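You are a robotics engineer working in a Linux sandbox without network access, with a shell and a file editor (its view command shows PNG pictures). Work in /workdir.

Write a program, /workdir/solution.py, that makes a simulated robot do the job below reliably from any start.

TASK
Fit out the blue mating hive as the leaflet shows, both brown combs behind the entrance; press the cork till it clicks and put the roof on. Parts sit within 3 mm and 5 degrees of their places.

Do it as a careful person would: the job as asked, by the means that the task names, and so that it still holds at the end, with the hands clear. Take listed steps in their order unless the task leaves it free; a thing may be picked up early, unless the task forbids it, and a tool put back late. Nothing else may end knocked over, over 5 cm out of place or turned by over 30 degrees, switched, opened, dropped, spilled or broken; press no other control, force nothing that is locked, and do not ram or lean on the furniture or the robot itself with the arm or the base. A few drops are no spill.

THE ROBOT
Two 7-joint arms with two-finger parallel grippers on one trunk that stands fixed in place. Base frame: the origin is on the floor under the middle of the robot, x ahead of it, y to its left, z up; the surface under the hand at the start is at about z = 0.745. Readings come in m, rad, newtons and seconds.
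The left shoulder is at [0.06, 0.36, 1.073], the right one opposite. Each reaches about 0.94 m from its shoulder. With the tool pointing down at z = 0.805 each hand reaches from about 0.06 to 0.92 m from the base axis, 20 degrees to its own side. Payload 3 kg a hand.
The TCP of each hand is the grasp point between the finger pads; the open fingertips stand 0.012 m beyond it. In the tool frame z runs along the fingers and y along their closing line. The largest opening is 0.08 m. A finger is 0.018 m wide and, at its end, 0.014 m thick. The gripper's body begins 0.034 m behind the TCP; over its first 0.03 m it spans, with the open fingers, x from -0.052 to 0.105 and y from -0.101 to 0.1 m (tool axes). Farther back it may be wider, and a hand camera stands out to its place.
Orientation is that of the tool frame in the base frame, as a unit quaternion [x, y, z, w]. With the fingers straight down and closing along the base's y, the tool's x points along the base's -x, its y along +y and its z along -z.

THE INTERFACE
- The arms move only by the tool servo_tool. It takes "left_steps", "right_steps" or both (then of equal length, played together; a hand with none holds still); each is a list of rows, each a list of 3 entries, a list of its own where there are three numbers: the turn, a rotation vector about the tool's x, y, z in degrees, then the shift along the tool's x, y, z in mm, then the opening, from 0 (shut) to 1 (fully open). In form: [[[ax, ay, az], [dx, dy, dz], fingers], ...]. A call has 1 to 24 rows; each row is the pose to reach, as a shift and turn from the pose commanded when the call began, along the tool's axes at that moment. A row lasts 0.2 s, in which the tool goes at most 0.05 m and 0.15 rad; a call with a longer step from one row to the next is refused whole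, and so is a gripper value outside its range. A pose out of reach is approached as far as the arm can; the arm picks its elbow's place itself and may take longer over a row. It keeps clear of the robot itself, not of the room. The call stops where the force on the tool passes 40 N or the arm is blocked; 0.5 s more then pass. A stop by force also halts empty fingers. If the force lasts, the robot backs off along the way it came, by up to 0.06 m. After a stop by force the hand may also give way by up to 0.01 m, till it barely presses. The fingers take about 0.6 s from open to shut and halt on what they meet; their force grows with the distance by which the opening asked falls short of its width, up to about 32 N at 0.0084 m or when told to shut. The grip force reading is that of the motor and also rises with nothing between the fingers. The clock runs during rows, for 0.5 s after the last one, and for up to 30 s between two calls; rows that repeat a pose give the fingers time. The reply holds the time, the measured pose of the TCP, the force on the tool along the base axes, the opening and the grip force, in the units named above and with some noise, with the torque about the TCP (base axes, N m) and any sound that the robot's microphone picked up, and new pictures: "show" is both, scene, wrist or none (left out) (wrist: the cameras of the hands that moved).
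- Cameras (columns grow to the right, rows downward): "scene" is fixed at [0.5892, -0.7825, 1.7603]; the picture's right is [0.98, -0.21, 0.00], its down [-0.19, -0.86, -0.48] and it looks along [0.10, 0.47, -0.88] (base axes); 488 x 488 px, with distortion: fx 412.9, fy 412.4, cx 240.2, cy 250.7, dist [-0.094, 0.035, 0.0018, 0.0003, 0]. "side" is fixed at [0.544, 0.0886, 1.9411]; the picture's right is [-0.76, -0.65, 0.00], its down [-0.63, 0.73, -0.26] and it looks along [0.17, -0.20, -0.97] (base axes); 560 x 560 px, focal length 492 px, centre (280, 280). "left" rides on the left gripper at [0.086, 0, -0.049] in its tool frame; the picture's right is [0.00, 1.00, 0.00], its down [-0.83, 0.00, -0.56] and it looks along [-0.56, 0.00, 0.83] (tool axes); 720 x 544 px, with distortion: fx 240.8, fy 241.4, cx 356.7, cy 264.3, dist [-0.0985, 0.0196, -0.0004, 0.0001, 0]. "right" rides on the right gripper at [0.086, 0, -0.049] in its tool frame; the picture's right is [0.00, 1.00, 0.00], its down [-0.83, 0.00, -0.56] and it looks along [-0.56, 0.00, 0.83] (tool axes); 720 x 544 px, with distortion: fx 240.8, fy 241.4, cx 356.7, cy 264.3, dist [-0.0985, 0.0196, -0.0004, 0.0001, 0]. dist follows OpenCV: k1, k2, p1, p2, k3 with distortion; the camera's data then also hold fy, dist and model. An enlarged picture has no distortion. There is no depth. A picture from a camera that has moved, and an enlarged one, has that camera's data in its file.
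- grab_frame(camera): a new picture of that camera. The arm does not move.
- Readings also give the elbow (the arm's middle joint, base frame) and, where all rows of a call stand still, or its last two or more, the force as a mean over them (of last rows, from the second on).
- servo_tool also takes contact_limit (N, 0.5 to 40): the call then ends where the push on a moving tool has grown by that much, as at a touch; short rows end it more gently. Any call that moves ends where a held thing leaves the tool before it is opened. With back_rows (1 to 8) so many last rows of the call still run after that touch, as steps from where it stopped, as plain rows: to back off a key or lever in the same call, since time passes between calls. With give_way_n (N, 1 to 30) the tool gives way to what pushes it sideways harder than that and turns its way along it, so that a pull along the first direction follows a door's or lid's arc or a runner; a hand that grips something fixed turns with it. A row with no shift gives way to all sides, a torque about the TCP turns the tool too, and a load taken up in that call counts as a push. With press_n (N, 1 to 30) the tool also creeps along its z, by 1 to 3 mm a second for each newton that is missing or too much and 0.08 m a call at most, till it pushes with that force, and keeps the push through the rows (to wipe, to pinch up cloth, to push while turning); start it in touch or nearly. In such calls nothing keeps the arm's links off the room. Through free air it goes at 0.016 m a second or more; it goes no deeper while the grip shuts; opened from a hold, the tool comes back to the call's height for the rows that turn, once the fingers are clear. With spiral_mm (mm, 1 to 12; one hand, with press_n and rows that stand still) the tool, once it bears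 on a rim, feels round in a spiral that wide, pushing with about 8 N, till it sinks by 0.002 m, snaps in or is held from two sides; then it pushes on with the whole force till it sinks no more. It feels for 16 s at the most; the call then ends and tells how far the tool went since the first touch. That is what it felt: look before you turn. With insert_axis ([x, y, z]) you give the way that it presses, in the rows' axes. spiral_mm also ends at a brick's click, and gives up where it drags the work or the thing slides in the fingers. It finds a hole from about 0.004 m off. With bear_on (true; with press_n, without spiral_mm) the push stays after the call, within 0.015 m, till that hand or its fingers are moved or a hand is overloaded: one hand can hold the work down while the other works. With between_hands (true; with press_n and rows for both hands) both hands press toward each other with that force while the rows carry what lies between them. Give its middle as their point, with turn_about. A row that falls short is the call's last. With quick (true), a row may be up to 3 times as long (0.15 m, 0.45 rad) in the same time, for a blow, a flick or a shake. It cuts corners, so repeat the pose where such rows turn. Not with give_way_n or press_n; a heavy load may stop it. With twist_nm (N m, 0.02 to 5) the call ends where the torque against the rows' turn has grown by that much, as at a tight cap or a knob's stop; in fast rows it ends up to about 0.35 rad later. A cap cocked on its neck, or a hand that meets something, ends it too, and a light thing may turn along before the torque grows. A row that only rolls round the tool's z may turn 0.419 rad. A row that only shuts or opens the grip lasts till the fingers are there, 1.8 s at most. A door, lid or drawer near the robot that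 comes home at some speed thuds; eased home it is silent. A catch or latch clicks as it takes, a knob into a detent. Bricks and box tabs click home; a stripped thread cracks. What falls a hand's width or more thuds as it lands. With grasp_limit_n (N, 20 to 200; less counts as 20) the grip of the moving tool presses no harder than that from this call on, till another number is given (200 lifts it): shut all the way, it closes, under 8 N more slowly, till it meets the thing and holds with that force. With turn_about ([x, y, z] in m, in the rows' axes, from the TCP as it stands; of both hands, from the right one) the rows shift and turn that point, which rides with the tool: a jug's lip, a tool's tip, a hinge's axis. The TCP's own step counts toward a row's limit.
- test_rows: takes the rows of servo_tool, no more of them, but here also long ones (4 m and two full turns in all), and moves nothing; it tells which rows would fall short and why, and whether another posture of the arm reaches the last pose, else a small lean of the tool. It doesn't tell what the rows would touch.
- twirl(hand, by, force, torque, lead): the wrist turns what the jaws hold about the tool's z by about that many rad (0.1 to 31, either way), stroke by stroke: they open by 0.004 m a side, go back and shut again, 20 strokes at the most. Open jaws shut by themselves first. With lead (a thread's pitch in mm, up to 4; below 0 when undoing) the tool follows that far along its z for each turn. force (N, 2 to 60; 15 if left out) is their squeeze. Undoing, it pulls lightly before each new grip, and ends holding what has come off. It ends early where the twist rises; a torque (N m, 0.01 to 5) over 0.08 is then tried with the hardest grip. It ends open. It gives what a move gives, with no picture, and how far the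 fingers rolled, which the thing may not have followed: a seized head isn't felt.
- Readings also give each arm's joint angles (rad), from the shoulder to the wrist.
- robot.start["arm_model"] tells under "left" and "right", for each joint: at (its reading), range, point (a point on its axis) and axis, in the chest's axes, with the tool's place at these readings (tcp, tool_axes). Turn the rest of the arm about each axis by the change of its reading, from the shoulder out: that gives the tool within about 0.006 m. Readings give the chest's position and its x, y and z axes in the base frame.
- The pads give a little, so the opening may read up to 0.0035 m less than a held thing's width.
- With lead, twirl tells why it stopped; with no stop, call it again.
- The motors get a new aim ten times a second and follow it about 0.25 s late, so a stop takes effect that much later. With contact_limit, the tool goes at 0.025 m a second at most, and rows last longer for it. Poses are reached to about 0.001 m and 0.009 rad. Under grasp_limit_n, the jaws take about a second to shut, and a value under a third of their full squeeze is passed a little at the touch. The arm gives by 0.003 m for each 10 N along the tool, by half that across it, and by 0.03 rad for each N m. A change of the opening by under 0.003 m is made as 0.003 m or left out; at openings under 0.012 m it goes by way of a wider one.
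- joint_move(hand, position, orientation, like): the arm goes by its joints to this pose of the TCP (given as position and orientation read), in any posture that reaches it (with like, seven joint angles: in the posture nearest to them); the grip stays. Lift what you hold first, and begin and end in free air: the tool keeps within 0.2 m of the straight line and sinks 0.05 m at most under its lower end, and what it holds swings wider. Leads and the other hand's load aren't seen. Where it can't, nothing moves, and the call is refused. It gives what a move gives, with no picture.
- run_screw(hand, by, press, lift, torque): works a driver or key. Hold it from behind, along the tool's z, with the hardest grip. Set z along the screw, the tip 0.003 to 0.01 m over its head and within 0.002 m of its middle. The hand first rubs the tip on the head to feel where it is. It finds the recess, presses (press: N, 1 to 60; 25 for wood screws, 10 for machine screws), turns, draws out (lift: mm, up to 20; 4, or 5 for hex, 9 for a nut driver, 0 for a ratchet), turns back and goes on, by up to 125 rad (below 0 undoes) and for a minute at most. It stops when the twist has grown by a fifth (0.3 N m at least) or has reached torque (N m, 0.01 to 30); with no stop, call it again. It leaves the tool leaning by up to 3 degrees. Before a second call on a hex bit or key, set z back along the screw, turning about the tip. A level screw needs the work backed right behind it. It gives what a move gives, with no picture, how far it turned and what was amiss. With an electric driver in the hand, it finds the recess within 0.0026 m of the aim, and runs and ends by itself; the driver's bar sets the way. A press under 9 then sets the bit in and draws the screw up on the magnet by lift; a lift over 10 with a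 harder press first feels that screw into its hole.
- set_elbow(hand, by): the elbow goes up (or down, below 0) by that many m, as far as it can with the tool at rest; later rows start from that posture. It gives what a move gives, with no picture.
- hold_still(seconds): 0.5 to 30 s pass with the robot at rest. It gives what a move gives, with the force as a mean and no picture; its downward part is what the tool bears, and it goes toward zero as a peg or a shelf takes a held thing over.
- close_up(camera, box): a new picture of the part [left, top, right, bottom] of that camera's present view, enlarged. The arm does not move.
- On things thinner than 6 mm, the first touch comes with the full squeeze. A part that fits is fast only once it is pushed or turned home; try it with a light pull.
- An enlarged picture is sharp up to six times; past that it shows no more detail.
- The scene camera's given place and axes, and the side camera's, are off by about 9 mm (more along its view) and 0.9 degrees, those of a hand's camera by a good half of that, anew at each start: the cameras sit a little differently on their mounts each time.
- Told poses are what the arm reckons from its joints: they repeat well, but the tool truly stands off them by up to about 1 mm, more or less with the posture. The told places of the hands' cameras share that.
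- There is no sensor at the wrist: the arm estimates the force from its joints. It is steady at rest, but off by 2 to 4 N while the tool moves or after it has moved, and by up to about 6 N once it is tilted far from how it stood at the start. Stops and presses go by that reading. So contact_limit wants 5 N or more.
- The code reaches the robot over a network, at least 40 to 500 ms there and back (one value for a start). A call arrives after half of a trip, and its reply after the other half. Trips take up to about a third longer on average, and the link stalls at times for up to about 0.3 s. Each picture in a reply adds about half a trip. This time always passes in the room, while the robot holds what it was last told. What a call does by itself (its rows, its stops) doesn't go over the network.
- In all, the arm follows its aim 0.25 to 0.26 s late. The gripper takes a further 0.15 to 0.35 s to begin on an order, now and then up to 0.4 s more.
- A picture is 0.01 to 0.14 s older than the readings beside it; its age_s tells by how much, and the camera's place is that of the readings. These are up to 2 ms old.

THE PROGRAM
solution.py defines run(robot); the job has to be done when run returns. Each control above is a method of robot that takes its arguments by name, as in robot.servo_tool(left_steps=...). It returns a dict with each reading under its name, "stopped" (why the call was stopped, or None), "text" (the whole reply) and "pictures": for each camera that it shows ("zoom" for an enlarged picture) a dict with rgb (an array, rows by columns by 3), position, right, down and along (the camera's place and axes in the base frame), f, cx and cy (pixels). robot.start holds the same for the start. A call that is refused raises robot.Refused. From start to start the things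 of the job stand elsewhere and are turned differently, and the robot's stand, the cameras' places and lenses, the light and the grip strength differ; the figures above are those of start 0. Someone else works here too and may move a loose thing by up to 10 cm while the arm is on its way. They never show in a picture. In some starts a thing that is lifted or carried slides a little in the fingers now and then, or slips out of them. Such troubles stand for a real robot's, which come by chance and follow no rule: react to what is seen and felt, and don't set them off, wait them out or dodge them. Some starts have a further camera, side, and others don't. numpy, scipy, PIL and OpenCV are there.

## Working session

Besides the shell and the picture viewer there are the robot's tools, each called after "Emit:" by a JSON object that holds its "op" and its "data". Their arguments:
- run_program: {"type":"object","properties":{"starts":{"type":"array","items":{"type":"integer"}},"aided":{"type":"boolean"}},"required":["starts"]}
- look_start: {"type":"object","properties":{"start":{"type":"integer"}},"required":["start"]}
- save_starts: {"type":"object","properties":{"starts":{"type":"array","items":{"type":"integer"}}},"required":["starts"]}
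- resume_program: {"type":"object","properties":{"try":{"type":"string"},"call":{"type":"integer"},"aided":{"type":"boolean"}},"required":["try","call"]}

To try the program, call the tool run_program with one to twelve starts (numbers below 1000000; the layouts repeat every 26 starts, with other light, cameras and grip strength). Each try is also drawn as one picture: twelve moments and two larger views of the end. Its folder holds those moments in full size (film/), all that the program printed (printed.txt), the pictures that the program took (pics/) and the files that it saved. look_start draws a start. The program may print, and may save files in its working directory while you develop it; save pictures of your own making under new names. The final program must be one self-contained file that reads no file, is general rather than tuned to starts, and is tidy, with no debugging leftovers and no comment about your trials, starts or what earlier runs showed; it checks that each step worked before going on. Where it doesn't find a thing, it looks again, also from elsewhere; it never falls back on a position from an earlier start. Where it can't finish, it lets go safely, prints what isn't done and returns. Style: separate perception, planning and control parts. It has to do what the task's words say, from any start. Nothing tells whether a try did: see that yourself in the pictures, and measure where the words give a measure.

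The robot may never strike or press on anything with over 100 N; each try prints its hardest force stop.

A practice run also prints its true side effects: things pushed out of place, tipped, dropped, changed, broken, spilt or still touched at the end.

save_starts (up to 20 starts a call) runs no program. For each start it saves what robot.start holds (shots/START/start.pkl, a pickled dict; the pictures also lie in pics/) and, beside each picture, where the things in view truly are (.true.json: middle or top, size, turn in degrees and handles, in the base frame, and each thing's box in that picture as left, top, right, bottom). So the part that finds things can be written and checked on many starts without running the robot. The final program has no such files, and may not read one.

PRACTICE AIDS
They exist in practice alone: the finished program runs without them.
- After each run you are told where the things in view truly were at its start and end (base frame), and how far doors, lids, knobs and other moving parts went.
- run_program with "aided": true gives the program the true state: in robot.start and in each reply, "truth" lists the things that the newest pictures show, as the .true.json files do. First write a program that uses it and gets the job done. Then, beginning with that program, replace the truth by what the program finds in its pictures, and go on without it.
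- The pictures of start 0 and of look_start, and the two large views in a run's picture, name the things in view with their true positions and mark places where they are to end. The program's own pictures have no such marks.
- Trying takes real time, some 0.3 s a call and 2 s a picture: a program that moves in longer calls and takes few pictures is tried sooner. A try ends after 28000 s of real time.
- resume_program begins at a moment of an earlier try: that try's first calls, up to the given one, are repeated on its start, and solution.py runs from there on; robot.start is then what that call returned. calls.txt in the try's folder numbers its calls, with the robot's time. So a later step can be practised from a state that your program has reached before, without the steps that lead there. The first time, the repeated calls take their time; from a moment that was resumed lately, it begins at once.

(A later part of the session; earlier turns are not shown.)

```bash
cd /workdir; wc -l src/*.py; cat src/e_world.py
```

```text
   243 src/a_geometry.py
   259 src/b_models.py
   291 src/c_fitting.py
   293 src/d_finding.py
   303 src/e_world.py
   135 src/f_kinematics.py
   189 src/g1_room.py
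   210 src/g2_grasps.py
   149 src/g3_pushes.py
   226 src/g4_tight.py
   139 src/h_arm.py
   214 src/i_mover.py
   197 src/j_skills.py
   184 src/k_job.py
  3032 total
# ======================================================================================
# Perception, part 3: keeping track of the things
# ======================================================================================

HIVE_TOP = TABLE + KINDS["hive"].solid.high[2]
FAIR_SUPPORT, GOOD_SUPPORT = 0.38, 0.62
LEAST_WORTH = 40                # with fewer pixels of edge in view, a thing counts as hidden


class World:
    """What is known to stand on the table."""

    def __init__(self):
        self.bodies = {}
        self.bases = {}         # for each part that sits in another: that one
        self.unsure = set()     # things that may no longer be where they were seen
        self.table = None       # the sides of an area that is surely table top

    def __getitem__(self, name):
        return self.bodies[name]

    def riders(self, name):
        return [part for rider, base in self.bases.items() if base == name for part in (rider, *self.riders(rider))]

    def root(self, name):
        return self.root(self.bases[name]) if name in self.bases else name

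    def without(self, *names):
        return [body for name, body in self.bodies.items() if name not in names]

    def whole(self, name):
        """A thing as one body with the parts that are fitted into it, and all the other things."""
        names, back = [name, *self.riders(name) * (name == "hive")], inverse(self[name].pose)
        solid = Solid(piece.at(back @ self[part].pose) for part in names for piece in self[part].solid.pieces)
        return Body(name, solid, self[name].pose), self.without(*names)

    def put(self, name, at):
        """Note a thing's pose; what sits in it goes along."""
        if name in self.bodies:
            change = at @ inverse(self[name].pose)
            for rider in self.riders(name):
                self.bodies[rider] = body_of(rider, change @ self[rider].pose)
        self.bodies[name] = body_of(name, at)

    def copy(self):
        twin = World()
        twin.bodies, twin.bases, twin.table = dict(self.bodies), dict(self.bases), self.table
        return twin

    def mark_table(self):
        """Take the area between the large things, as they stand now, for table top."""
        points = [body.corners if KINDS[name].on_table else body.middle
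                  for name, body in self.bodies.items() if KINDS[name].on_table or KINDS[name].lid]
        self.table = ConvexHull(np.vstack(points)[:, :2]).equations

    def overhang(self, points):
        """How far each point lies outside the known table top."""
        return (points[..., :2] @ self.table[:, :2].T + self.table[:, 2]).max(-1)

    def table_spots(self):
        grid = np.array(list(itertools.product(*map(np.arange, *WORK_AREA, [15 * MM] * 2), [TABLE])))
        return grid[self.overhang(grid) < -10 * MM]

    def take(self, name):
        self.bases.pop(name, None)
        return self.bodies.pop(name)

    def goal(self, where):
        return self[where.base].pose @ where.seat if where.base else where.seat

    def stands(self, name):
        return STANDS.get(KINDS[name], []) if "frame board" in self.bodies else []

    def near_its_place(self, name):
        where = LEAFLET.get(name)
        if not where or not {name, where.base} <= self.bodies.keys():
            return False
        return norm((self[name].middle - self[name].at(self.goal(where)).middle)[:2]) < 30 * MM

    @property
    def ceiling(self):
        """The height above which the way is free."""
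        return max([HIVE_TOP, *(body.corners[:, 2].max() for body in self.bodies.values())])


def leeway_of(name):
    """How far a thing may stand off the pose noted for it, in a close look."""
    return doubt(4, 1, 0.3, 3) if KINDS[name].on_table else doubt(4, 2, 3, 4)


def fit_near(world, name, at, views):
    """The best fit of a known thing close to a pose."""
    (body, others), fits = world.whole(name), []
    for reaches in ((2, 1.5, 1, 0.6, 0.5), (6, 4, 2, 1, 0.6, 0.5)):
        fits.append(Estimate(body.at(upright(*at[:2, 3], TABLE, yaw_of(at)) if KINDS[name].on_table else at),
                             leeway_of(name)))
        fit(fits[-1:], views, others, reaches)
    return max(fits, key=lambda estimate: estimate.found_worth)


def search(world, name, views, hints=(), decoys=()):
    """The best fit of a thing anywhere in the views, judged with the parts that are fitted into it; or None."""
    found = recognise(name, views, [*world.without(name, *world.riders(name)), *decoys], hints)
    if found and name == "hive" and world.riders(name):
        poses = (*hints, found.body.pose, found.body.pose @ pose(rot(EZ, np.pi)))
        return max((fit_near(world, name, at, views) for at in poses), key=lambda e: e.found_worth * e.support)
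    return found


def locate(world, name, views, strictness=1.0, decoys=()):
    """Look for a thing in its place and its stands, then anywhere in the views; notes it and gives its support."""
    noted = [world[name].pose] if name in world.bodies else []
    if world.near_its_place(name) and sits(world, name, LEAFLET[name], views, FAIR_SUPPORT):
        return GOOD_SUPPORT
    stands = [world.goal(stand) for stand in world.stands(name)]
    likely = stands + noted if world.near_its_place(name) or world.riders(name) else stands
    best = best_fit(name, likely, views, world.without(name), leeway_of(name))
    if best and (best.support < FAIR_SUPPORT or best.found_worth < LEAST_WORTH):
        best = None
    if not best or best.support < GOOD_SUPPORT:
        found = search(world, name, views, noted, decoys)
        if not best or (found and found.support > best.support + 0.1 and not alike(
                name, found.body.pose, best.body.pose, 10 * MM, 30 * DEG)):
            best = found
    if not best or best.support < strictness * KINDS[name].least_support or trespasses(best.body, world.without()):
        return 0.0
    world.put(name, best.body.pose)
    world.bases.pop(name, None)
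    if any(alike(name, best.body.pose, stand, 8 * MM) for stand in stands):
        world.bases[name] = "frame board"
    elif world.near_its_place(name):
        settle(world, name, LEAFLET[name])
    return best.support


def follow(world, name, views):
    """Whether a thing may still stand where it was noted; if it shows there, its pose is made more exact."""
    near = fit_near(world, name, world[name].pose, views)
    if near.expected_worth < LEAST_WORTH:
        return True
    if near.support < GOOD_SUPPORT and world.root(name) in (name, "frame board"):
        far = search(world, name, views)
        if (far and far.support > max(near.assent + 0.1, KINDS[name].least_support)
                and far.found_worth > near.found_worth and not alike(name, far.body.pose, near.body.pose, 8 * MM)):
            if not KINDS[name].on_table or alike(name, far.body.pose, near.body.pose, 0.15, 60 * DEG):
                world.put(name, far.body.pose)
            return False
    if near.assent >= FAIR_SUPPORT:
        world.put(name, near.body.pose)
    return near.assent >= FAIR_SUPPORT


def fit_with_play(body, views, others):
    """The pose of a part that lies level in its seat, a millimetre or two off the given pose."""
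    fits = [Estimate(body.at(body.pose @ shift(x * MM, y * MM)), doubt(1.5, 0.05, 0.05, 1.5))
            for x, y in ((0, 0), (2, 0), (-2, 0), (0, 2), (0, -2))]
    for estimate in fits:
        fit([estimate], views, others, (2, 1.5, 1, 0.6, 0.5))
    return max(fits, key=lambda estimate: estimate.found_worth)


def follow_base(world, name, views):
    """Like follow, for a thing that others go into and that may itself sit, with some play, in the hive."""
    root = world.root(name)
    there = follow(world, root, views)
    if name != root:
        estimate = fit_with_play(world[name], views, world.without(name))
        if estimate.assent >= FAIR_SUPPORT and (there or estimate.found_worth > LEAST_WORTH):
            world.put(name, estimate.body.pose)
            return True
    return there


def support_in(view, body):
    estimate = Estimate(body, doubt(0.1, 0.1, 0.1, 0.1))
    fit([estimate], [view], (), (0.6,))
    return estimate.support


def agree(mount, sightings):
    """Set a mount so that its views show one upright thing; each comes with the thing's pose in its camera's axes."""
    def misfit(values):
        mount.error, back = values[:6] * mount.doubt, inverse(upright(*values[6:8] * MM, TABLE, values[8] * DEG))
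        offs = [back @ view.camera @ seen for view, seen in sightings]
        return np.concatenate([values[:6], *(np.r_[off[:3, 3] / MM, rotvec(off) / (0.3 * DEG)] for off in offs)])

    starts = [view.told @ seen for view, seen in sightings]
    best = min((least_squares(misfit, np.r_[np.zeros(6), at[:2, 3] / MM, yaw_of(at) / DEG], loss="cauchy", f_scale=3)
                for at in starts), key=lambda result: result.cost).x
    mount.error = best[:6] * mount.doubt
    return upright(*best[6:8] * MM, TABLE, best[8] * DEG)


def fit_mount(mount, hive, near_views, far_views):
    """Set a camera's mount from its views of the hive; gives the hive as they show it, or None if they don't."""
    mount.error, sightings = np.zeros(6), []
    for view in near_views:
        guesses = [hive.pose, *interleaved(edge_guesses(KINDS["hive"], [view], ()))]
        found = best_fit("hive", guesses, [view], (), doubt(20, 8, 1.5, 10))
        if found.support > FAIR_SUPPORT:
            sightings.append((view, inverse(view.told) @ found.body.pose))
    if not sightings or len(near_views) < 2:
        return None
    estimate, results = Estimate(hive.at(agree(mount, sightings)), doubt(15, 0.05, 0.02, 5)), []
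    for views in (near_views, near_views + far_views):
        for _ in range(2):
            fit([estimate], views, (), (5, 3, 2, 1.2, 0.7, 0.6), [mount], 300)
        results.append((min(support_in(view, estimate.body) for view in near_views), estimate.body.pose, mount.error))
    support, at, mount.error = results[int(results[1][0] > 0.9 * results[0][0])]
    if support < 0.5:
        mount.error = np.zeros(6)
        return None
    return hive.at(at)


def pin(view, body, others):
    """Move a view's camera a little, so that it agrees with a body's noted pose; tells whether it then does."""
    view.told, view.mount = view.camera, Mount([1.5 * MM] * 3, 0.25 * DEG)
    estimate = Estimate(body, doubt(0.02, 0.02, 0.01, 0.01))
    fit([estimate], [view], others, (5, 3, 2, 1, 0.7, 0.6), [view.mount])
    return estimate.assent >= FAIR_SUPPORT


def fit_load(load, tool, views, others):
    """The pose of the part in the fingers, where it may have slid or swung about their closing line."""
    leeway = np.array([2 * MM, 0.5 * MM, 2.5 * MM, 1 * DEG, 4 * DEG, 1 * DEG])
    in_hand, estimates = inverse(tool) @ load.pose, []
    swings = [moved(tool @ pose(rot(EY, swing * DEG)) @ in_hand, -EZ * slide * MM)
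              for swing, slide in itertools.product((0, -8, 8, -18, 18, -30, 30), (0, 7))]
    slides = [tool @ shift(*way * 7 * MM) @ in_hand for way in (EX, -EX, EZ, -EZ)]
    for guess in swings + slides:
        estimates.append(Estimate(load.at(guess), leeway, tool[:3, :3], inverse(in_hand)[:3, 3]))
        fit(estimates[-1:], views, others, (5, 3, 2, 1, 0.6, 0.4))
        if estimates[0].support > GOOD_SUPPORT:
            break
    best = max(estimates, key=lambda estimate: estimate.found_worth * estimate.support)
    return best if best.support > estimates[0].support + 0.1 else estimates[0]


def is_down(body, seat):
    """Whether a part has gone all the way down into a seat, whose walls then hold it in place."""
    level = abs((body.middle - body.at(seat).middle)[2]) < 2.2 * MM
    plumb = abs(body.pose[:3, 2] @ seat[:3, 2]) > np.cos(4 * DEG)
    return level and plumb and alike(body.name, body.pose, seat, 8 * MM, 9 * DEG)


def settle(world, name, where):
    """Note whether a part is down in a place; if so it lies level there, off its seat only by its play."""
    body, seat = world[name], world.goal(where)
    world.bases.pop(name, None)
    if is_down(body, seat):
        twin = min(twins_of(name, seat), key=lambda twin: angle_between(twin, body.pose))
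        level = body.at(twin @ pose(rot(EZ, yaw_of(inverse(twin) @ body.pose))))
        world.put(name, moved(level.pose, (body.middle - level.middle) * (1, 1, 0)))
        world.bases[name] = where.base


def fit_pale_top(body, views, walls):
    """The pose of a pale part between darker walls, where its edges are soft, from the patch that its top makes."""
    solid = body.solid
    spans = [np.arange(-half - 4 * MM, half + 4.3 * MM, 0.7 * MM) for half in solid.high[:2]]
    grid = np.array(list(itertools.product(*spans, [solid.high[2] - 1.5 * MM])))
    points, pale, seen = apply(body.pose, grid), np.zeros(len(grid)), np.zeros(len(grid))
    for view in views:
        pixels, ways = view.project(points), np.linalg.norm(points - view.camera[:3, 3], axis=1)
        shown = view.inside(pixels) & (view.hits(pixels, walls[0], walls[1:])[0] > ways + 1 * MM)
        if shown.any():
            rgb = view.sample(view.smooth, pixels[shown])
            white = max(np.percentile(rgb.min(1), 70), 0.45 * np.percentile(rgb.max(1), 70), 1)
            pale[shown] += ramp(rgb.min(1) / white, 0.15, 0.45)
            seen += shown

    def change(values):
        return upright(*values[:2] * MM, 0, values[2] * DEG)

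    def patch(values):
        return seen * ramp(solid.gaps(apply(inverse(change(values)), grid), 1 * MM), 0.8 * MM, -0.6 * MM)
    best = least_squares(lambda values: np.r_[patch(values) - pale, 0.3 * values], np.zeros(3)).x
    common, either = np.minimum(patch(best), pale).sum(), np.maximum(patch(best), pale).sum() + 1
    return Estimate(body.at(body.pose @ change(best)), doubt(1, 0, 0, 1), expected_worth=either / 10,
                    found_worth=either / 10 * (common / either) ** 5)


def fit_seated(world, name, where, views):
    """The pose of a part that was let go at a place: in its seat, unless it is plainly higher up or aslant."""
    seat, middle, others = world.goal(where), KINDS[name].solid.centre, world.without(name)
    seated = (fit_pale_top if where.roomy else fit_with_play)(body_of(name, seat), views, others)
    guesses = [moved(seat, EZ * height) for height in (0, 6 * MM, 13 * MM, where.entry)]
    guesses += [moved(seat, EZ * 6 * MM) @ pose(rot(axis, angle * DEG), middle) @ shift(*-middle)
                for axis in (EX, EY) for angle in (-14, 14)]
    caught = best_fit(name, guesses, views, others, doubt(4, 4, 6, 6))
    return caught if caught and caught.support > max(seated.support + 0.1, FAIR_SUPPORT) else seated


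def sits(world, name, where, views, least_support):
    """Whether a part that was let go at a place has gone down into it; notes its pose if it shows there."""
    follow_base(world, where.base, views)
    estimate = fit_seated(world, name, where, views)
    if estimate.support <= least_support and colour_share(estimate.body, views, world.without(), 0.7) <= 0.5:
        return False
    world.put(name, estimate.body.pose)
    settle(world, name, where)
    return name in world.bases
```

```bash
cd /workdir; cat src/h_arm.py src/i_mover.py
```

```text
# ======================================================================================
# Control, part 1: one arm with its gripper and camera
# ======================================================================================

WIDEST = 80 * MM
MOST_ROWS = 24
PLAIN_POSTURE = [0, 0.6, 0, 1.7, 0, 1.1, 0]
CAMERA_ON_TOOL = pose(np.array([[0, 1, 0], [-0.8275, 0, -0.5614], [-0.5614, 0, 0.8275]]).T, (0.08635, 0, -0.0484))


class Setback(Exception):
    """A step went wrong in a way that another try may mend."""


class NotFound(Setback):
    """A search of the whole table came to nothing."""


class Arm:
    def __init__(self, robot, side):
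        self.robot, self.side = robot, side
        self.chain = Chain(robot.start, side)
        self.lens = robot.start["pictures"][side]
        self.mount = Mount((4 * MM, 4 * MM, 8 * MM), 0.6 * DEG)
        self.clicked = False    # since this was last cleared
        self.wound_up = False
        self.read(robot.start)
        self.aim, self.opening = self.tool, WIDEST
        self.held = None        # a Body in the tool's frame
        self.grasp = None

    def read(self, reply):
        turn = Rotation.from_quat(reply[self.side + "_orientation"]).as_matrix()
        self.tool = pose(turn, reply[self.side + "_position"])
        self.width = reply[self.side + "_width"]
        self.force = np.array(reply[self.side + "_ft_force"])
        self.joints = np.array(reply[self.side + "_joint angles"])
        self.clicked |= "snap" in reply["text"] or "click" in reply["text"]
        self.reply = reply

    @property
    def load(self):
        return self.held.at(self.tool @ self.held.pose) if self.held else None

    @property
    def blind(self):
        return self.held is not None and KINDS[self.held.name].lid

    @property
    def parts(self):
        return [Body("gripper", gripper_solid(self.width), self.tool), *filter(None, [self.load])]

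    @property
    def holding(self):
        """Whether the jaws stand as far apart as the thing between them is wide."""
        return self.held is not None and abs(self.width - self.grasp.width) < min(
            self.grasp.slack, 0.75 * self.grasp.width)

    def play(self, poses, **options):
        """Lead the tool through these poses; tells whether it was stopped on the way."""
        for first in range(0, len(poses), MOST_ROWS):
            part, back = poses[first:first + MOST_ROWS], inverse(self.aim)
            rows = [[(rotvec(back @ step) / DEG).tolist(), ((back @ step)[:3, 3] / MM).tolist(),
                     float(self.opening / WIDEST)] for step in part]
            try:
                self.read(self.robot.servo_tool(**{self.side + "_steps": rows}, **options))
            except self.robot.Refused as refusal:
                raise Setback(f"the {self.side} arm refused a move: {refusal}") from refusal
            short = distance(self.tool, part[-1]) > 8 * MM or angle_between(self.tool, part[-1]) > 4 * DEG
            if self.reply["stopped"] or short:
                self.wound_up |= "at its end" in self.reply["text"]
                self.chain.girth += 20 * MM * ("forearm on something" in self.reply["text"])
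                self.aim = self.tool
                return True
            self.aim = part[-1]
        return False

    def move(self, poses):
        """A move through free air."""
        if self.play(poses):
            raise Setback(f"the {self.side} arm did not get there: {self.reply['stopped'] or 'out of reach'}")

    def feel(self, poses, limit=8):
        """A slow move that ends at a touch; tells whether there was one."""
        return self.play(poses, contact_limit=limit)

    def bear_down(self, poses, force):
        """Lead the tool through these poses while it presses downward."""
        self.play(poses, press_n=force, insert_axis=(-EZ @ self.aim[:3, :3]).tolist())
        self.aim = self.tool

    def ease_off(self):
        """Come up from pressing, and take the pose that the tool then springs back to as its aim."""
        rows = creep(self.aim, moved(self.aim, EZ * 30 * MM), 6 * MM)
        self.play(rows + rows[-1:] * 3)
        self.aim = self.tool

    def set_fingers(self, opening, **options):
        self.opening = float(np.clip(opening, 0, WIDEST))
        self.play([self.aim], **options)

    @property
    def contorted(self):
        """Whether the arm has run against a joint's end, or has its shoulder or forearm turned so that it may."""
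        return self.wound_up or (abs(self.joints[0]) > 1.7 and self.joints[1] < 0) or abs(self.joints[4]) > 2.2

    def unwind(self, tool):
        """Go by the joints to the plainest posture that has the tool at this pose."""
        try:
            self.read(self.robot.joint_move(hand=self.side, position=tool[:3, 3].tolist(), like=PLAIN_POSTURE,
                                            orientation=Rotation.from_matrix(tool[:3, :3]).as_quat().tolist()))
        except self.robot.Refused:
            return
        self.aim, self.wound_up = self.tool if self.reply["stopped"] else tool, False

    def aim_for(self, tool):
        """The pose to ask for, near the present one, so that the tool comes to rest at this one."""
        return tool @ inverse(self.tool) @ self.aim

    def look(self, points=None, margin=12 * MM):
        """An enlarged picture around these points, or of all that lies above the fingers."""
        size = np.array(self.lens["rgb"].shape[1::-1])
        low, high = size * (0.16, 0), size * (0.84, 0.68)
        if points is not None:
            local = apply(inverse(self.tool @ CAMERA_ON_TOOL @ self.mount.correction), points)
            flat = capped(local[:, :2] / np.maximum(local[:, 2:], 0.01), 1.6)
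            radius = (flat ** 2).sum(1, keepdims=True)
            bend = self.lens.get("dist", (0, 0))
            pixels = self.lens["f"] * flat * (1 + bend[0] * radius + bend[1] * radius ** 2)
            pixels += (self.lens["cx"], self.lens["cy"])
            rim = self.lens["f"] * margin / max(np.median(local[:, 2]), 0.05)
            low, high = np.clip(pixels.min(0) - rim, 0, size), np.clip(pixels.max(0) + rim, 0, size)
        half = np.maximum((high - low) / 2, size / 12)
        middle = np.clip((low + high) / 2, half, size - half)
        corners = [int(value) for value in (*(middle - half), *(middle + half))]
        view = View(self.robot.close_up(camera=self.side, box=corners)["pictures"]["zoom"], self.mount)
        self.tool = view.told @ inverse(CAMERA_ON_TOOL)
        view.robot_parts = self.parts
        return view
# ======================================================================================
# Control, part 2: moving about, and taking the pictures that perception needs
# ======================================================================================

SURVEY_SPOTS = {"left": ((0.85, 0.28), (0.74, 0.05)), "right": ((0.74, -0.15), (0.85, -0.4), (0.74, -0.6))}
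SURVEY_ORDER = ("hive", "frame board", "feeder", "fondant", "gate", "cell holder", "cork", "excluder",
                "yellow frame 1", "yellow frame 2", "yellow frame 3", "brown comb 1", "brown comb 2",
                "roof", "inner cover", "roof board")
MOST_DECOYS = 2     # spots of one overview that get a close look
FARTHEST = 1.0      # m from a shoulder


class Mover:
    """Takes one arm at a time over the table; the other one waits at its side."""

    def __init__(self, robot, world):
        self.world = world
        self.arms = [Arm(robot, side) for side in ("left", "right")]

    def other(self, arm):
        return self.arms[arm is self.arms[0]]

    def over(self, arm, tool):
        return at_least(tool, safe_level(arm, [tool], self.world.ceiling))

    def rise(self, arm):
        goal = self.over(arm, arm.aim)
        if distance(arm.aim, goal) > 1 * MM:
            arm.move(line(arm.aim, goal))

    def fly(self, arm, goal):
        way = arm.chain.sweep(arm.aim, goal)
        level = safe_level(arm, [way(share) for share in np.linspace(0, 1, 9)], self.world.ceiling)
        stops = [arm.aim, at_least(arm.aim, level), at_least(goal, level), goal]
        stretches = [(start, end) for start, end in zip(stops, stops[1:]) if not np.allclose(start, end, atol=1e-4)]
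        ways = [arm.chain.sweep(*stretch) for stretch in stretches]
        if arm.held:
            ways = [bent_inward(self.world, arm.chain, way) for way in ways]
        arm.move([row for way in ways for row in eased(way, 0.6 if arm.held else 1)])

    def park(self, arm):
        if arm.contorted:
            swing = 2 * arm.held.solid.radius if arm.held else 0
            arm.play(line(arm.aim, at_least(arm.aim, self.world.ceiling + max(swing + 0.09, 0.21))))
            arm.unwind(at_least(parking_pose(arm), arm.aim[2, 3]))
        if distance(arm.aim, parking_pose(arm)) > 10 * MM:
            self.fly(arm, parking_pose(arm))

    def travel(self, arm, goal):
        """To this pose, or to above it where it lies among the things."""
        for _ in range(2):
            if in_the_way(self.other(arm), arm.aim, goal):
                self.park(self.other(arm))
            if arm.contorted:
                self.park(arm)
            self.fly(arm, self.over(arm, goal))
            if arm.held or not arm.contorted:
                break

    def lower(self, arm, goal):
        """Across to above this pose, then down to it."""
        self.grope(arm, [at_least(goal, arm.aim[2, 3]), goal], 5 * MM)

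    def grope(self, arm, stops, stride):
        """Through these poses by feel."""
        if arm.feel([row for start, end in zip([arm.aim, *stops], stops) for row in creep(start, end, stride)]):
            raise Setback(f"the {arm.side} hand touched something on its way down")

    def nearest(self, point):
        """The arm to look at a point with."""
        return min(self.arms, key=lambda arm: (arm.blind, arm.chain.span(point)))


class Scout:
    """Looks for things with the hand cameras."""

    def __init__(self, mover):
        self.mover, self.world = mover, mover.world

    def snap(self, arm, target, heading, height, points=None, margin=12 * MM, **wishes):
        """A list with one view of the target, or with none if the arm can't get one."""
        tool = viewpoint(arm, target, heading, height, self.world.ceiling, **wishes)
        if tool is None:
            return []
        self.mover.travel(arm, tool)
        return [arm.look(points, margin)]

    def overview(self, heading=0.0):
        """Views of the whole table."""
        return [view for arm in self.mover.arms for spot in SURVEY_SPOTS[arm.side]
                for view in self.snap(self.mover.other(arm) if arm.blind else arm, np.r_[spot, TABLE], heading, 0.36)]

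    def circle(self, arm, body, turns, height, margin=12 * MM, slant=0.4):
        """Views of a thing from several sides."""
        top = np.r_[body.middle[:2], body.corners[:, 2].max()]
        relief = Relief(self.world.without(body.name, *self.world.riders(body.name)))
        return [view for turn in turns for view in self.snap(
            arm, top, arm.chain.bearing(top) + turn * DEG, height, body.corners, margin, relief=relief, slant=slant)]

    def calibrate(self, arm, far_views):
        """Learn how the camera sits on the hand, from the hive seen from three sides; tells whether it worked."""
        views = self.circle(arm, self.world["hive"], (-65, 0, 65), 0.18)
        hive = fit_mount(arm.mount, self.world["hive"], views, [view for view in far_views if view.mount is arm.mount])
        if hive:
            self.world.put("hive", hive.pose)
        return hive is not None

    def survey(self):
        """Find the hive, set up both cameras on it, and note where everything else is."""
        waiting, views = self.mover.arms[::-1], []
        for heading in (0, 0, 70 * DEG, -70 * DEG):
            views = self.overview(heading)
            hive = recognise("hive", views, ())
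            if hive and hive.support > FAIR_SUPPORT / 2:
                self.world.put("hive", hive.body.pose)
                waiting = list(itertools.dropwhile(lambda arm: self.calibrate(arm, views), waiting))
                if not waiting and distance(hive.body.pose, self.world["hive"].pose) < 25 * MM:
                    break
        if waiting:
            raise Setback("the hive was not found")
        for name in SURVEY_ORDER[1:]:
            locate(self.world, name, views)
        self.world.mark_table()

    def inspect(self, name):
        """A close look from several sides at a thing that is roughly known; tells whether it is there."""
        body = self.world[name]
        arm, views = self.mover.nearest(body.middle), []
        if min(each.chain.span(body.middle) for each in self.mover.arms) > FARTHEST:
            return False
        for turns, margin, slant in (((-45, 45), 40, 0.4), ((-120, 0, 120), 40, 0.95), ((-90, 90, 170), 110, 0.4)):
            views += self.circle(arm, self.world[name], turns, 0.11 + body.solid.radius * 0.6, margin * MM, slant)
            support = locate(self.world, name, views)
            if support > 0.45 and (len(views) > 2 or tilt_of(self.world[name].pose) < 15 * DEG):
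                break
        return support > 0

    def check_sightings(self, name, views):
        """Go and look where the views seem to show a thing, the likeliest spot first; tells whether it is found."""
        decoys = []
        while len(decoys) < MOST_DECOYS and locate(self.world, name, views, 0.6, decoys):
            body = self.world[name]
            if self.inspect(name):
                return True
            decoys.append(replace(body, name="decoy"))
        return False

    def find(self, name):
        """Look for a thing where it was last, then all over the table from one side after another."""
        found = name in self.world.bodies and self.inspect(name)
        for heading in (0, 70 * DEG, -70 * DEG):
            if not found:
                views = self.overview(heading)
                for other in SURVEY_ORDER:
                    if other != name and other in self.world.bodies and other not in self.world.bases:
                        follow(self.world, other, views)
                found = self.check_sightings(name, views)
        if not found:
            raise NotFound(f"the {name} was not found")
        self.world.unsure.discard(name)

    def confirm(self, name, views):
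        if not follow_base(self.world, name, views):
            self.lose(self.world.root(name))

    def lose(self, *names):
        self.world.unsure.update(names)
        raise Setback(f"the {names[0]} is not where it was")

    def measure(self, arm, name):
        """Make a thing's pose exact, as this arm reckons it."""
        self.confirm(name, self.circle(arm, self.world[name], (-35, 35), 0.17))

    def sight(self, arm, name):
        """Check from where the arm stands that a thing hasn't moved."""
        if not follow(self.world, name, [arm.look(self.world[name].corners, 30 * MM)]):
            self.lose(name, self.world.root(name))

    def check_seat(self, arm, name, where):
        """Look at a part that was let go at a place, in doubt also from two sides, and note whether it sits there."""
        world, body = self.world, self.world[name]
        views = [arm.look(body.corners, 30 * MM)]
        world.unsure.discard(name)
        if not sits(world, name, where, views, 0.5):
            views += self.circle(arm, body, (-45, 45), 0.1 + 0.4 * body.solid.radius, 30 * MM)
            if not sits(world, name, where, views, FAIR_SUPPORT):
                world.unsure.add(name)

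    def side_view(self, arm, root):
        """A list with a view, by the idle arm, of the part in this arm's hand and the thing below it; or with none."""
        other, load = self.mover.other(arm), arm.load
        if not watches(other.aim, load.middle):
            tool = watching_pose(other, load.middle, arm.tool[:3, 1], self.world.ceiling)
            if tool is None:
                return []
            self.mover.fly(other, tool)
        view = other.look(np.vstack([load.corners, self.world[root].corners]), 5 * MM)
        view.robot_parts += arm.parts
        if pin(view, *self.world.whole(root)):
            return [view]
        return self.lose(root) if arm.blind else []

    def take_aim(self, arm, where):
        """Measure where the base stands and how the part, now above its seat, sits in the fingers."""
        world, load = self.world, arm.load
        views = [arm.look(np.vstack([load.corners, load.at(world.goal(where)).corners]), 20 * MM)]
        if where.base:
            if not arm.blind:
                self.confirm(where.base, views)
            views += self.side_view(arm, world.root(where.base))
        found = fit_load(arm.load, arm.tool, views, world.without())
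        if found.expected_worth > LEAST_WORTH and found.assent < 0.7 * FAIR_SUPPORT:
            raise Setback(f"the {load.name} does not show in the fingers as it was taken")
        arm.held = load.at(inverse(arm.tool) @ found.body.pose)
```

```bash
cd /workdir; cat src/j_skills.py src/k_job.py
```

```text
# ======================================================================================
# Control, part 3: picking, inserting, pressing and dragging
# ======================================================================================

SIDESTEPS = np.array([(0, 0, 0), (0, 0, 0), (0.8, 0.8, 0), (-0.8, -0.8, 0), (0.8, -0.8, 0), (-0.8, 0.8, 0)]) * MM
PUSHES = (20, 30)   # N


class Hands:
    def __init__(self, scout):
        self.scout, self.mover, self.world = scout, scout.mover, scout.world

    def grip(self, arm, name, start, grasp):
        """Shut the jaws on a thing; start is the twin of its pose that the grasp refers to."""
        world = self.world
        hold = inverse(world[name].pose) @ start @ grasp.hold
        arm.opening = grasp.opening
        self.mover.travel(arm, start @ grasp.hold @ shift(z=-grasp.standoff))
        self.scout.sight(arm, name)
        world.unsure.add(name)
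        self.mover.lower(arm, arm.aim_for(world[name].pose @ hold) @ shift(z=-grasp.standoff))
        self.scout.sight(arm, name)
        tool = arm.aim_for(world[name].pose @ hold)
        try:
            self.mover.grope(arm, [tool @ shift(z=-grasp.standoff), tool], 3.5 * MM)
        except Setback:
            arm.set_fingers(grasp.opening + 6 * MM)     # frees whatever is wedged between them
            raise
        arm.set_fingers(0, grasp_limit_n=min(KINDS[name].squeeze, grasp.squeeze))
        arm.held, arm.grasp = body_of(name, inverse(grasp.hold)), grasp
        if not arm.holding:
            self.let_go(arm)
            raise Setback(f"the jaws missed the {name}")
        world.unsure.discard(name)

    def let_go(self, arm):
        arm.held = None
        arm.set_fingers(max(arm.grasp.opening, arm.width + 4 * MM))
        back = arm.aim @ shift(z=-STANDOFF)
        arm.move(creep(arm.aim, back, 8 * MM) + line(back, self.mover.over(arm, moved(back, EZ * 45 * MM))))

    def pick(self, name, leg):
        arm = leg.arm
        self.grip(arm, name, leg.start, leg.grasp)
        self.world.take(name)
        loose = moved(arm.aim, EZ * 20 * MM)
        arm.move(creep(arm.aim, loose, 5 * MM) + line(loose, self.mover.over(arm, loose)))

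    def slide(self, name, leg):
        """Take a thing by its wall and slide it over the table to the leg's place."""
        arm, world = leg.arm, self.world
        self.grip(arm, name, leg.start, leg.grasp)
        hold = inverse(world[name].pose) @ arm.aim
        try:
            arm.feel([at @ hold for at in creep(world[name].pose, leg.where.seat, 5 * MM)], 20)
        finally:
            world.put(name, arm.tool @ inverse(hold))
            world.unsure.add(name)
            self.let_go(arm)

    def draw_out(self, name, leg):
        """Take a part out of a tight spot and set it down in the open."""
        arm = leg.arm
        self.grip(arm, name, leg.start, leg.grasp)
        self.world.take(name)
        arm.feel(creep(arm.aim, arm.aim @ shift(z=-leg.grasp.standoff), 4 * MM), 12)
        if not arm.holding:
            raise Setback(f"the {name} slipped from the fingers")
        self.put_aside(arm)

    def put_aside(self, arm):
        """Set the part in the hand down on a roomy spot of the table."""
        name = arm.held.name
        tool = plan_setting_down(Planner(self.world, self.mover.arms, name, LEAFLET[name]), arm)
        self.mover.travel(arm, tool)
        arm.feel(creep(arm.aim, tool, 4 * MM))
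        self.world.put(name, arm.load.pose)
        self.world.unsure.add(name)
        self.let_go(arm)

    def tool_for(self, arm, where, height):
        """The tool's pose that has the part this far above its seat."""
        return moved(self.world.goal(where) @ inverse(arm.held.pose), EZ * height)

    def line_up(self, arm, where, height):
        """Bring the part to this height above its seat, and measure there how the two stand."""
        goal = self.tool_for(arm, where, height)
        if where.base:
            goal = moved(goal, self.world[where.base].pose[:3, :3] @ where.wide)
        if distance(goal, arm.aim) > 0.2 * MM:
            self.mover.lower(arm, goal)
        self.scout.take_aim(arm, where)

    def release_height(self, arm, where):
        """How far above the seat the fingers have room to open."""
        relief = Relief(self.world.without())
        rise = float(relief.gripper_rise(self.tool_for(arm, where, 0)[None], arm.grasp.opening, 1)[0])
        if rise > where.drop + 3 * MM:
            raise Setback(f"the {arm.held.name} has shifted in the fingers")
        return rise + 1 * MM if rise > 1 * MM else max(rise, 0.4 * MM)

    def deliver(self, leg):
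        """Carry the part in the hand to the leg's place, put it in and let go."""
        arm, where, name = leg.arm, leg.where, leg.arm.held.name
        self.mover.travel(arm, self.tool_for(arm, where, where.entry + 20 * MM))
        clear = HIVE_TOP + 12 * MM - body_of(name, self.world.goal(where)).corners[:, 2].min()
        if clear > where.entry + 25 * MM:
            self.line_up(arm, where, clear)
        for sidestep in SIDESTEPS:
            self.line_up(arm, where, max(where.entry, self.release_height(arm, where)) + 6 * MM)
            if self.insert(arm, where, sidestep):
                self.world.put(name, self.world.goal(where))
                self.let_go(arm)
                return
        if where.base:
            self.world.unsure.add(self.world.root(where.base))
        raise Setback(f"the {name} did not go in")

    def insert(self, arm, where, sidestep):
        """One straight way down to the seat; tells whether the part got there or fell, and draws it back if not."""
        rise = self.release_height(arm, where)
        heights = np.unique(np.maximum([where.entry + 4 * MM, where.entry - 6 * MM, rise + 4 * MM, rise], rise))[::-1]
        stops = [moved(arm.aim_for(self.tool_for(arm, where, height)), sidestep) for height in heights]
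        arm.move(creep(arm.aim, stops[0], 2 * MM) + stops[:1])
        rows = []
        for start, end in zip(stops, stops[1:]):
            rows += creep(start, end, 1.5 * MM if start is stops[0] or end is stops[-1] else 5 * MM)
        arm.feel(rows)
        if not arm.holding or arm.tool[2, 3] - stops[-1][2, 3] < (2.5 if where.base else 8) * MM:
            return True
        arm.move(creep(arm.aim, at_least(arm.aim, stops[0][2, 3] + 2 * MM), 4 * MM))
        return False

    def touch(self, arm, tool, name):
        """Set the shut fingertips on a thing, as at this pose; tells whether they met it."""
        arm.opening, hold = 0, inverse(self.world[name].pose) @ tool
        self.mover.travel(arm, tool)
        self.scout.sight(arm, self.world.root(name))
        tool = pose(tool[:3, :3], (self.world[name].pose @ hold)[:3, 3])
        self.mover.lower(arm, moved(tool, EZ * 6 * MM))
        return arm.feel(creep(arm.aim, moved(tool, -EZ * 11 * MM), 1.2 * MM), 6)

    def press(self, name):
        """Press a part down into its seat with the shut fingertips."""
        body = self.world[name]
        top = np.r_[body.middle[:2], body.corners[:, 2].max()]
        arm, tool = fingertip_pose(self.mover.arms, Relief(self.world.without()), top)
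        if self.touch(arm, tool, name):
            for force in PUSHES:
                if not arm.clicked:
                    arm.bear_down([arm.aim] * 6, force)
            if not arm.clicked:
                arm.feel(creep(arm.aim, moved(arm.aim, -EZ * 6 * MM), 0.4 * MM), 8)
            arm.ease_off()
        self.mover.rise(arm)

    def stroke(self, arm, tool, name, way, force):
        """Draw a thing along this way with the shut fingertips pressed on its top, as at this pose."""
        if self.touch(arm, tool, name):
            self.world.unsure.add(name)
            for share in (0, 0.5, 0.5) if norm(way) > 20 * MM else (0, 1):
                rows = creep(arm.aim, moved(arm.aim, share * way), min(norm(way) / 5, 3 * MM))
                arm.bear_down(rows + rows[-1:] * 2, force)
            self.world.put(name, moved(self.world[name].pose, way))
            arm.ease_off()
        self.mover.rise(arm)

    def drag(self, name):
        """Draw a thing to a handier place; tells whether a hand can get at it to do so."""
        plan = plan_drag(self.world, self.mover.arms, name)
        if plan:
            arm, tool, way = plan
            self.stroke(arm, tool, name, way, 8)
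            self.world.unsure.add(name)
        return plan is not None

    def shove(self, name, shove):
        """Push a thing along the table with the side of the fingers."""
        arm, start = shove.arm, shove.tool @ shift(z=-DRAW)
        arm.opening = shove.opening
        self.mover.travel(arm, start)
        self.scout.sight(arm, name)
        self.world.unsure.add(name)
        self.mover.lower(arm, arm.aim_for(start))
        self.mover.grope(arm, [arm.aim_for(shove.tool)], 3.5 * MM)
        arm.feel(creep(arm.aim, moved(arm.aim, shove.way), 3 * MM))
        self.world.put(name, moved(self.world[name].pose, (arm.tool - shove.tool)[:3, 3] * (1, 1, 0)))
        free = moved(arm.aim, -3 * MM * unit(shove.way))
        arm.move([free] + creep(free, free @ shift(z=-DRAW), 8 * MM))
        self.mover.rise(arm)

    def centre(self, name):
        """Slide a part toward the middle of its seat."""
        spot, way = plan_centring(self.world, name)
        arm, tool = fingertip_pose(self.mover.arms, Relief(self.world.without()), spot + way / 2)
        self.stroke(arm, moved(tool, -way / 2), name, way, 5)
        self.scout.check_seat(arm, name, LEAFLET[name])
# ======================================================================================
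# The job: the leaflet's steps, each one checked
# ======================================================================================

MOST_TRIES = 16
MOST_SEARCHES = 2
MOST_NUDGES = 4


class Job:
    def __init__(self, robot):
        self.world = World()
        self.mover = Mover(robot, self.world)
        self.scout = Scout(self.mover)
        self.hands = Hands(self.scout)
        self.done = []
        self.failed = []        # grasps that came to nothing
        self.fumbles = 0        # setbacks with the present grip
        self.nudges = 0

    @property
    def loaded_arm(self):
        return next((arm for arm in self.mover.arms if arm.held), None)

    def refresh(self, name):
        """Find again whatever may have moved, and the part that is needed next."""
        world = self.world
        if name not in world.bodies and not self.loaded_arm:
            world.unsure.add(name)
        for other in SURVEY_ORDER:
            if other in world.unsure:
                self.scout.find(other)

    def make_room(self):
        """Slide the hive to where the arms can do the rest of the job better; tells whether there is such a place."""
        leg = plan_hive_move(self.world, self.mover.arms, self.failed)
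        if leg:
            self.failed.append(leg.grasp)
            self.hands.slide("hive", leg)
        return leg is not None

    def dig_out(self, name):
        """Draw, drag or push a part out of a tight spot, or lift away what hems it in; tells whether it can."""
        world, arms = self.world, self.mover.arms
        leg = plan_drawing_out(world, arms, name, self.failed)
        doubtful = leg is None or leg.cost > SURE_DRAW
        if doubtful and KINDS[name].solid.radius > 45 * MM and self.hands.drag(name):
            return True
        if doubtful and (shove := plan_shove(world, arms, name, self.failed)):
            self.failed.append(Grasp(inverse(world[name].pose) @ shove.tool, 0, 0))
            self.hands.shove(name, shove)
        elif doubtful and (clearing := plan_clearing(world, arms, name, self.failed)):
            self.hands.pick(*clearing)
            self.hands.put_aside(clearing[1].arm)
        elif leg:
            self.failed.append(leg.grasp)
            self.hands.draw_out(name, leg)
        else:
            return False
        return True

    def unblock(self, name, planner):
        """Move a part that no grasp can take to its place, or else the hive."""
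        world = self.world
        loose = name not in world.bases and not KINDS[name].lid and np.isfinite(planner.endings.min())
        far = way_into_reach(self.mover.arms, world[name])[1].any()
        if (loose and self.dig_out(name)) or (far and self.hands.drag(name)):
            return
        if world.near_its_place(name):
            self.hands.press(name)
            world.unsure.add(name)
        elif not (self.make_room() or self.hands.drag(name)):
            world.unsure.add(name)
            raise Setback("no hand can get at it")

    def carry(self, name):
        """Bring a part one leg nearer to its place."""
        planner, arm = Planner(self.world, self.mover.arms, name, LEAFLET[name]), self.loaded_arm
        if arm and (arm.held.name != name or (self.fumbles >= 2 and KINDS[name].rests)):
            return self.hands.put_aside(arm)
        leg = planner.from_hand(arm) if arm else planner.from_table(self.failed)
        if leg is None:
            return self.hands.put_aside(arm) if arm else self.unblock(name, planner)
        if not arm:
            if KINDS[name].lid:
                self.scout.measure(leg.arm, "hive")
            self.failed.append(leg.grasp)
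            self.fumbles = 0
            self.hands.pick(name, leg)
        self.hands.deliver(leg)
        self.failed.clear()
        if leg.where.base:
            self.scout.check_seat(leg.arm, name, leg.where)
        else:
            self.world.unsure.add(name)

    def recover(self):
        """After a setback: note a part that was lost, and draw the hands up."""
        for arm in self.mover.arms:
            if arm.held and not arm.holding:
                self.world.put(arm.held.name, set_down(arm.held.solid, arm.load.pose, TABLE + BOARD))
                self.world.unsure.add(arm.held.name)
                arm.held = None
            self.fumbles += arm.held is not None
            self.mover.rise(arm)

    def is_seated(self, name):
        return self.world.bases.get(name) == LEAFLET[name].base and name not in self.world.unsure

    def is_done(self, name):
        if not self.is_seated(name):
            return False
        if LEAFLET[name].roomy:
            return self.nudges >= MOST_NUDGES or plan_centring(self.world, name) is None
        return name != "cork" or any(arm.clicked for arm in self.mover.arms)

    def bring_home(self, name):
        """Centre a seated part that has play, or press it in."""
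        if LEAFLET[name].roomy:
            self.nudges += 1
            self.hands.centre(name)
        else:
            self.hands.press(name)

    def step(self, name):
        """Tells whether the part came to sit in its place."""
        if name in self.world.bodies and name not in self.world.bases and tilt_of(self.world[name].pose) > 15 * DEG:
            self.world.unsure.add(name)
        for arm in self.mover.arms:
            arm.clicked = False
        searches = 0
        for _ in range(MOST_TRIES):
            try:
                self.refresh(name)
                if not self.is_seated(name):
                    self.carry(name)
                elif not self.is_done(name):
                    self.bring_home(name)
            except Setback as setback:
                print(f"{name}: {setback}")
                searches += isinstance(setback, NotFound)
                self.recover()
            if self.is_done(name) or searches >= MOST_SEARCHES:
                break
        return self.is_done(name)

    def prepare(self):
        """See to it that the hive stands well."""
        for _ in range(MOST_TRIES):
            try:
                self.refresh("hive")
                self.make_room()
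                return
            except Setback as setback:
                print(f"hive: {setback}")
                self.recover()

    def run(self):
        self.scout.survey()
        self.prepare()
        for name in LEAFLET:
            if not self.step(name):
                break
            self.done.append(name)

    def finish(self):
        for arm in self.mover.arms:
            try:
                if arm.held:
                    self.hands.put_aside(arm)
                self.mover.park(arm)
            except Setback as setback:
                print(setback)
        missing = [name for name in LEAFLET if name not in self.done]
        print("Not done: " + ", ".join(missing) if missing else "The hive is fitted out.")


def run(robot):
    job = Job(robot)
    try:
        job.run()
    except Setback as setback:
        print(f"Stopped: {setback}")
    job.finish()
```

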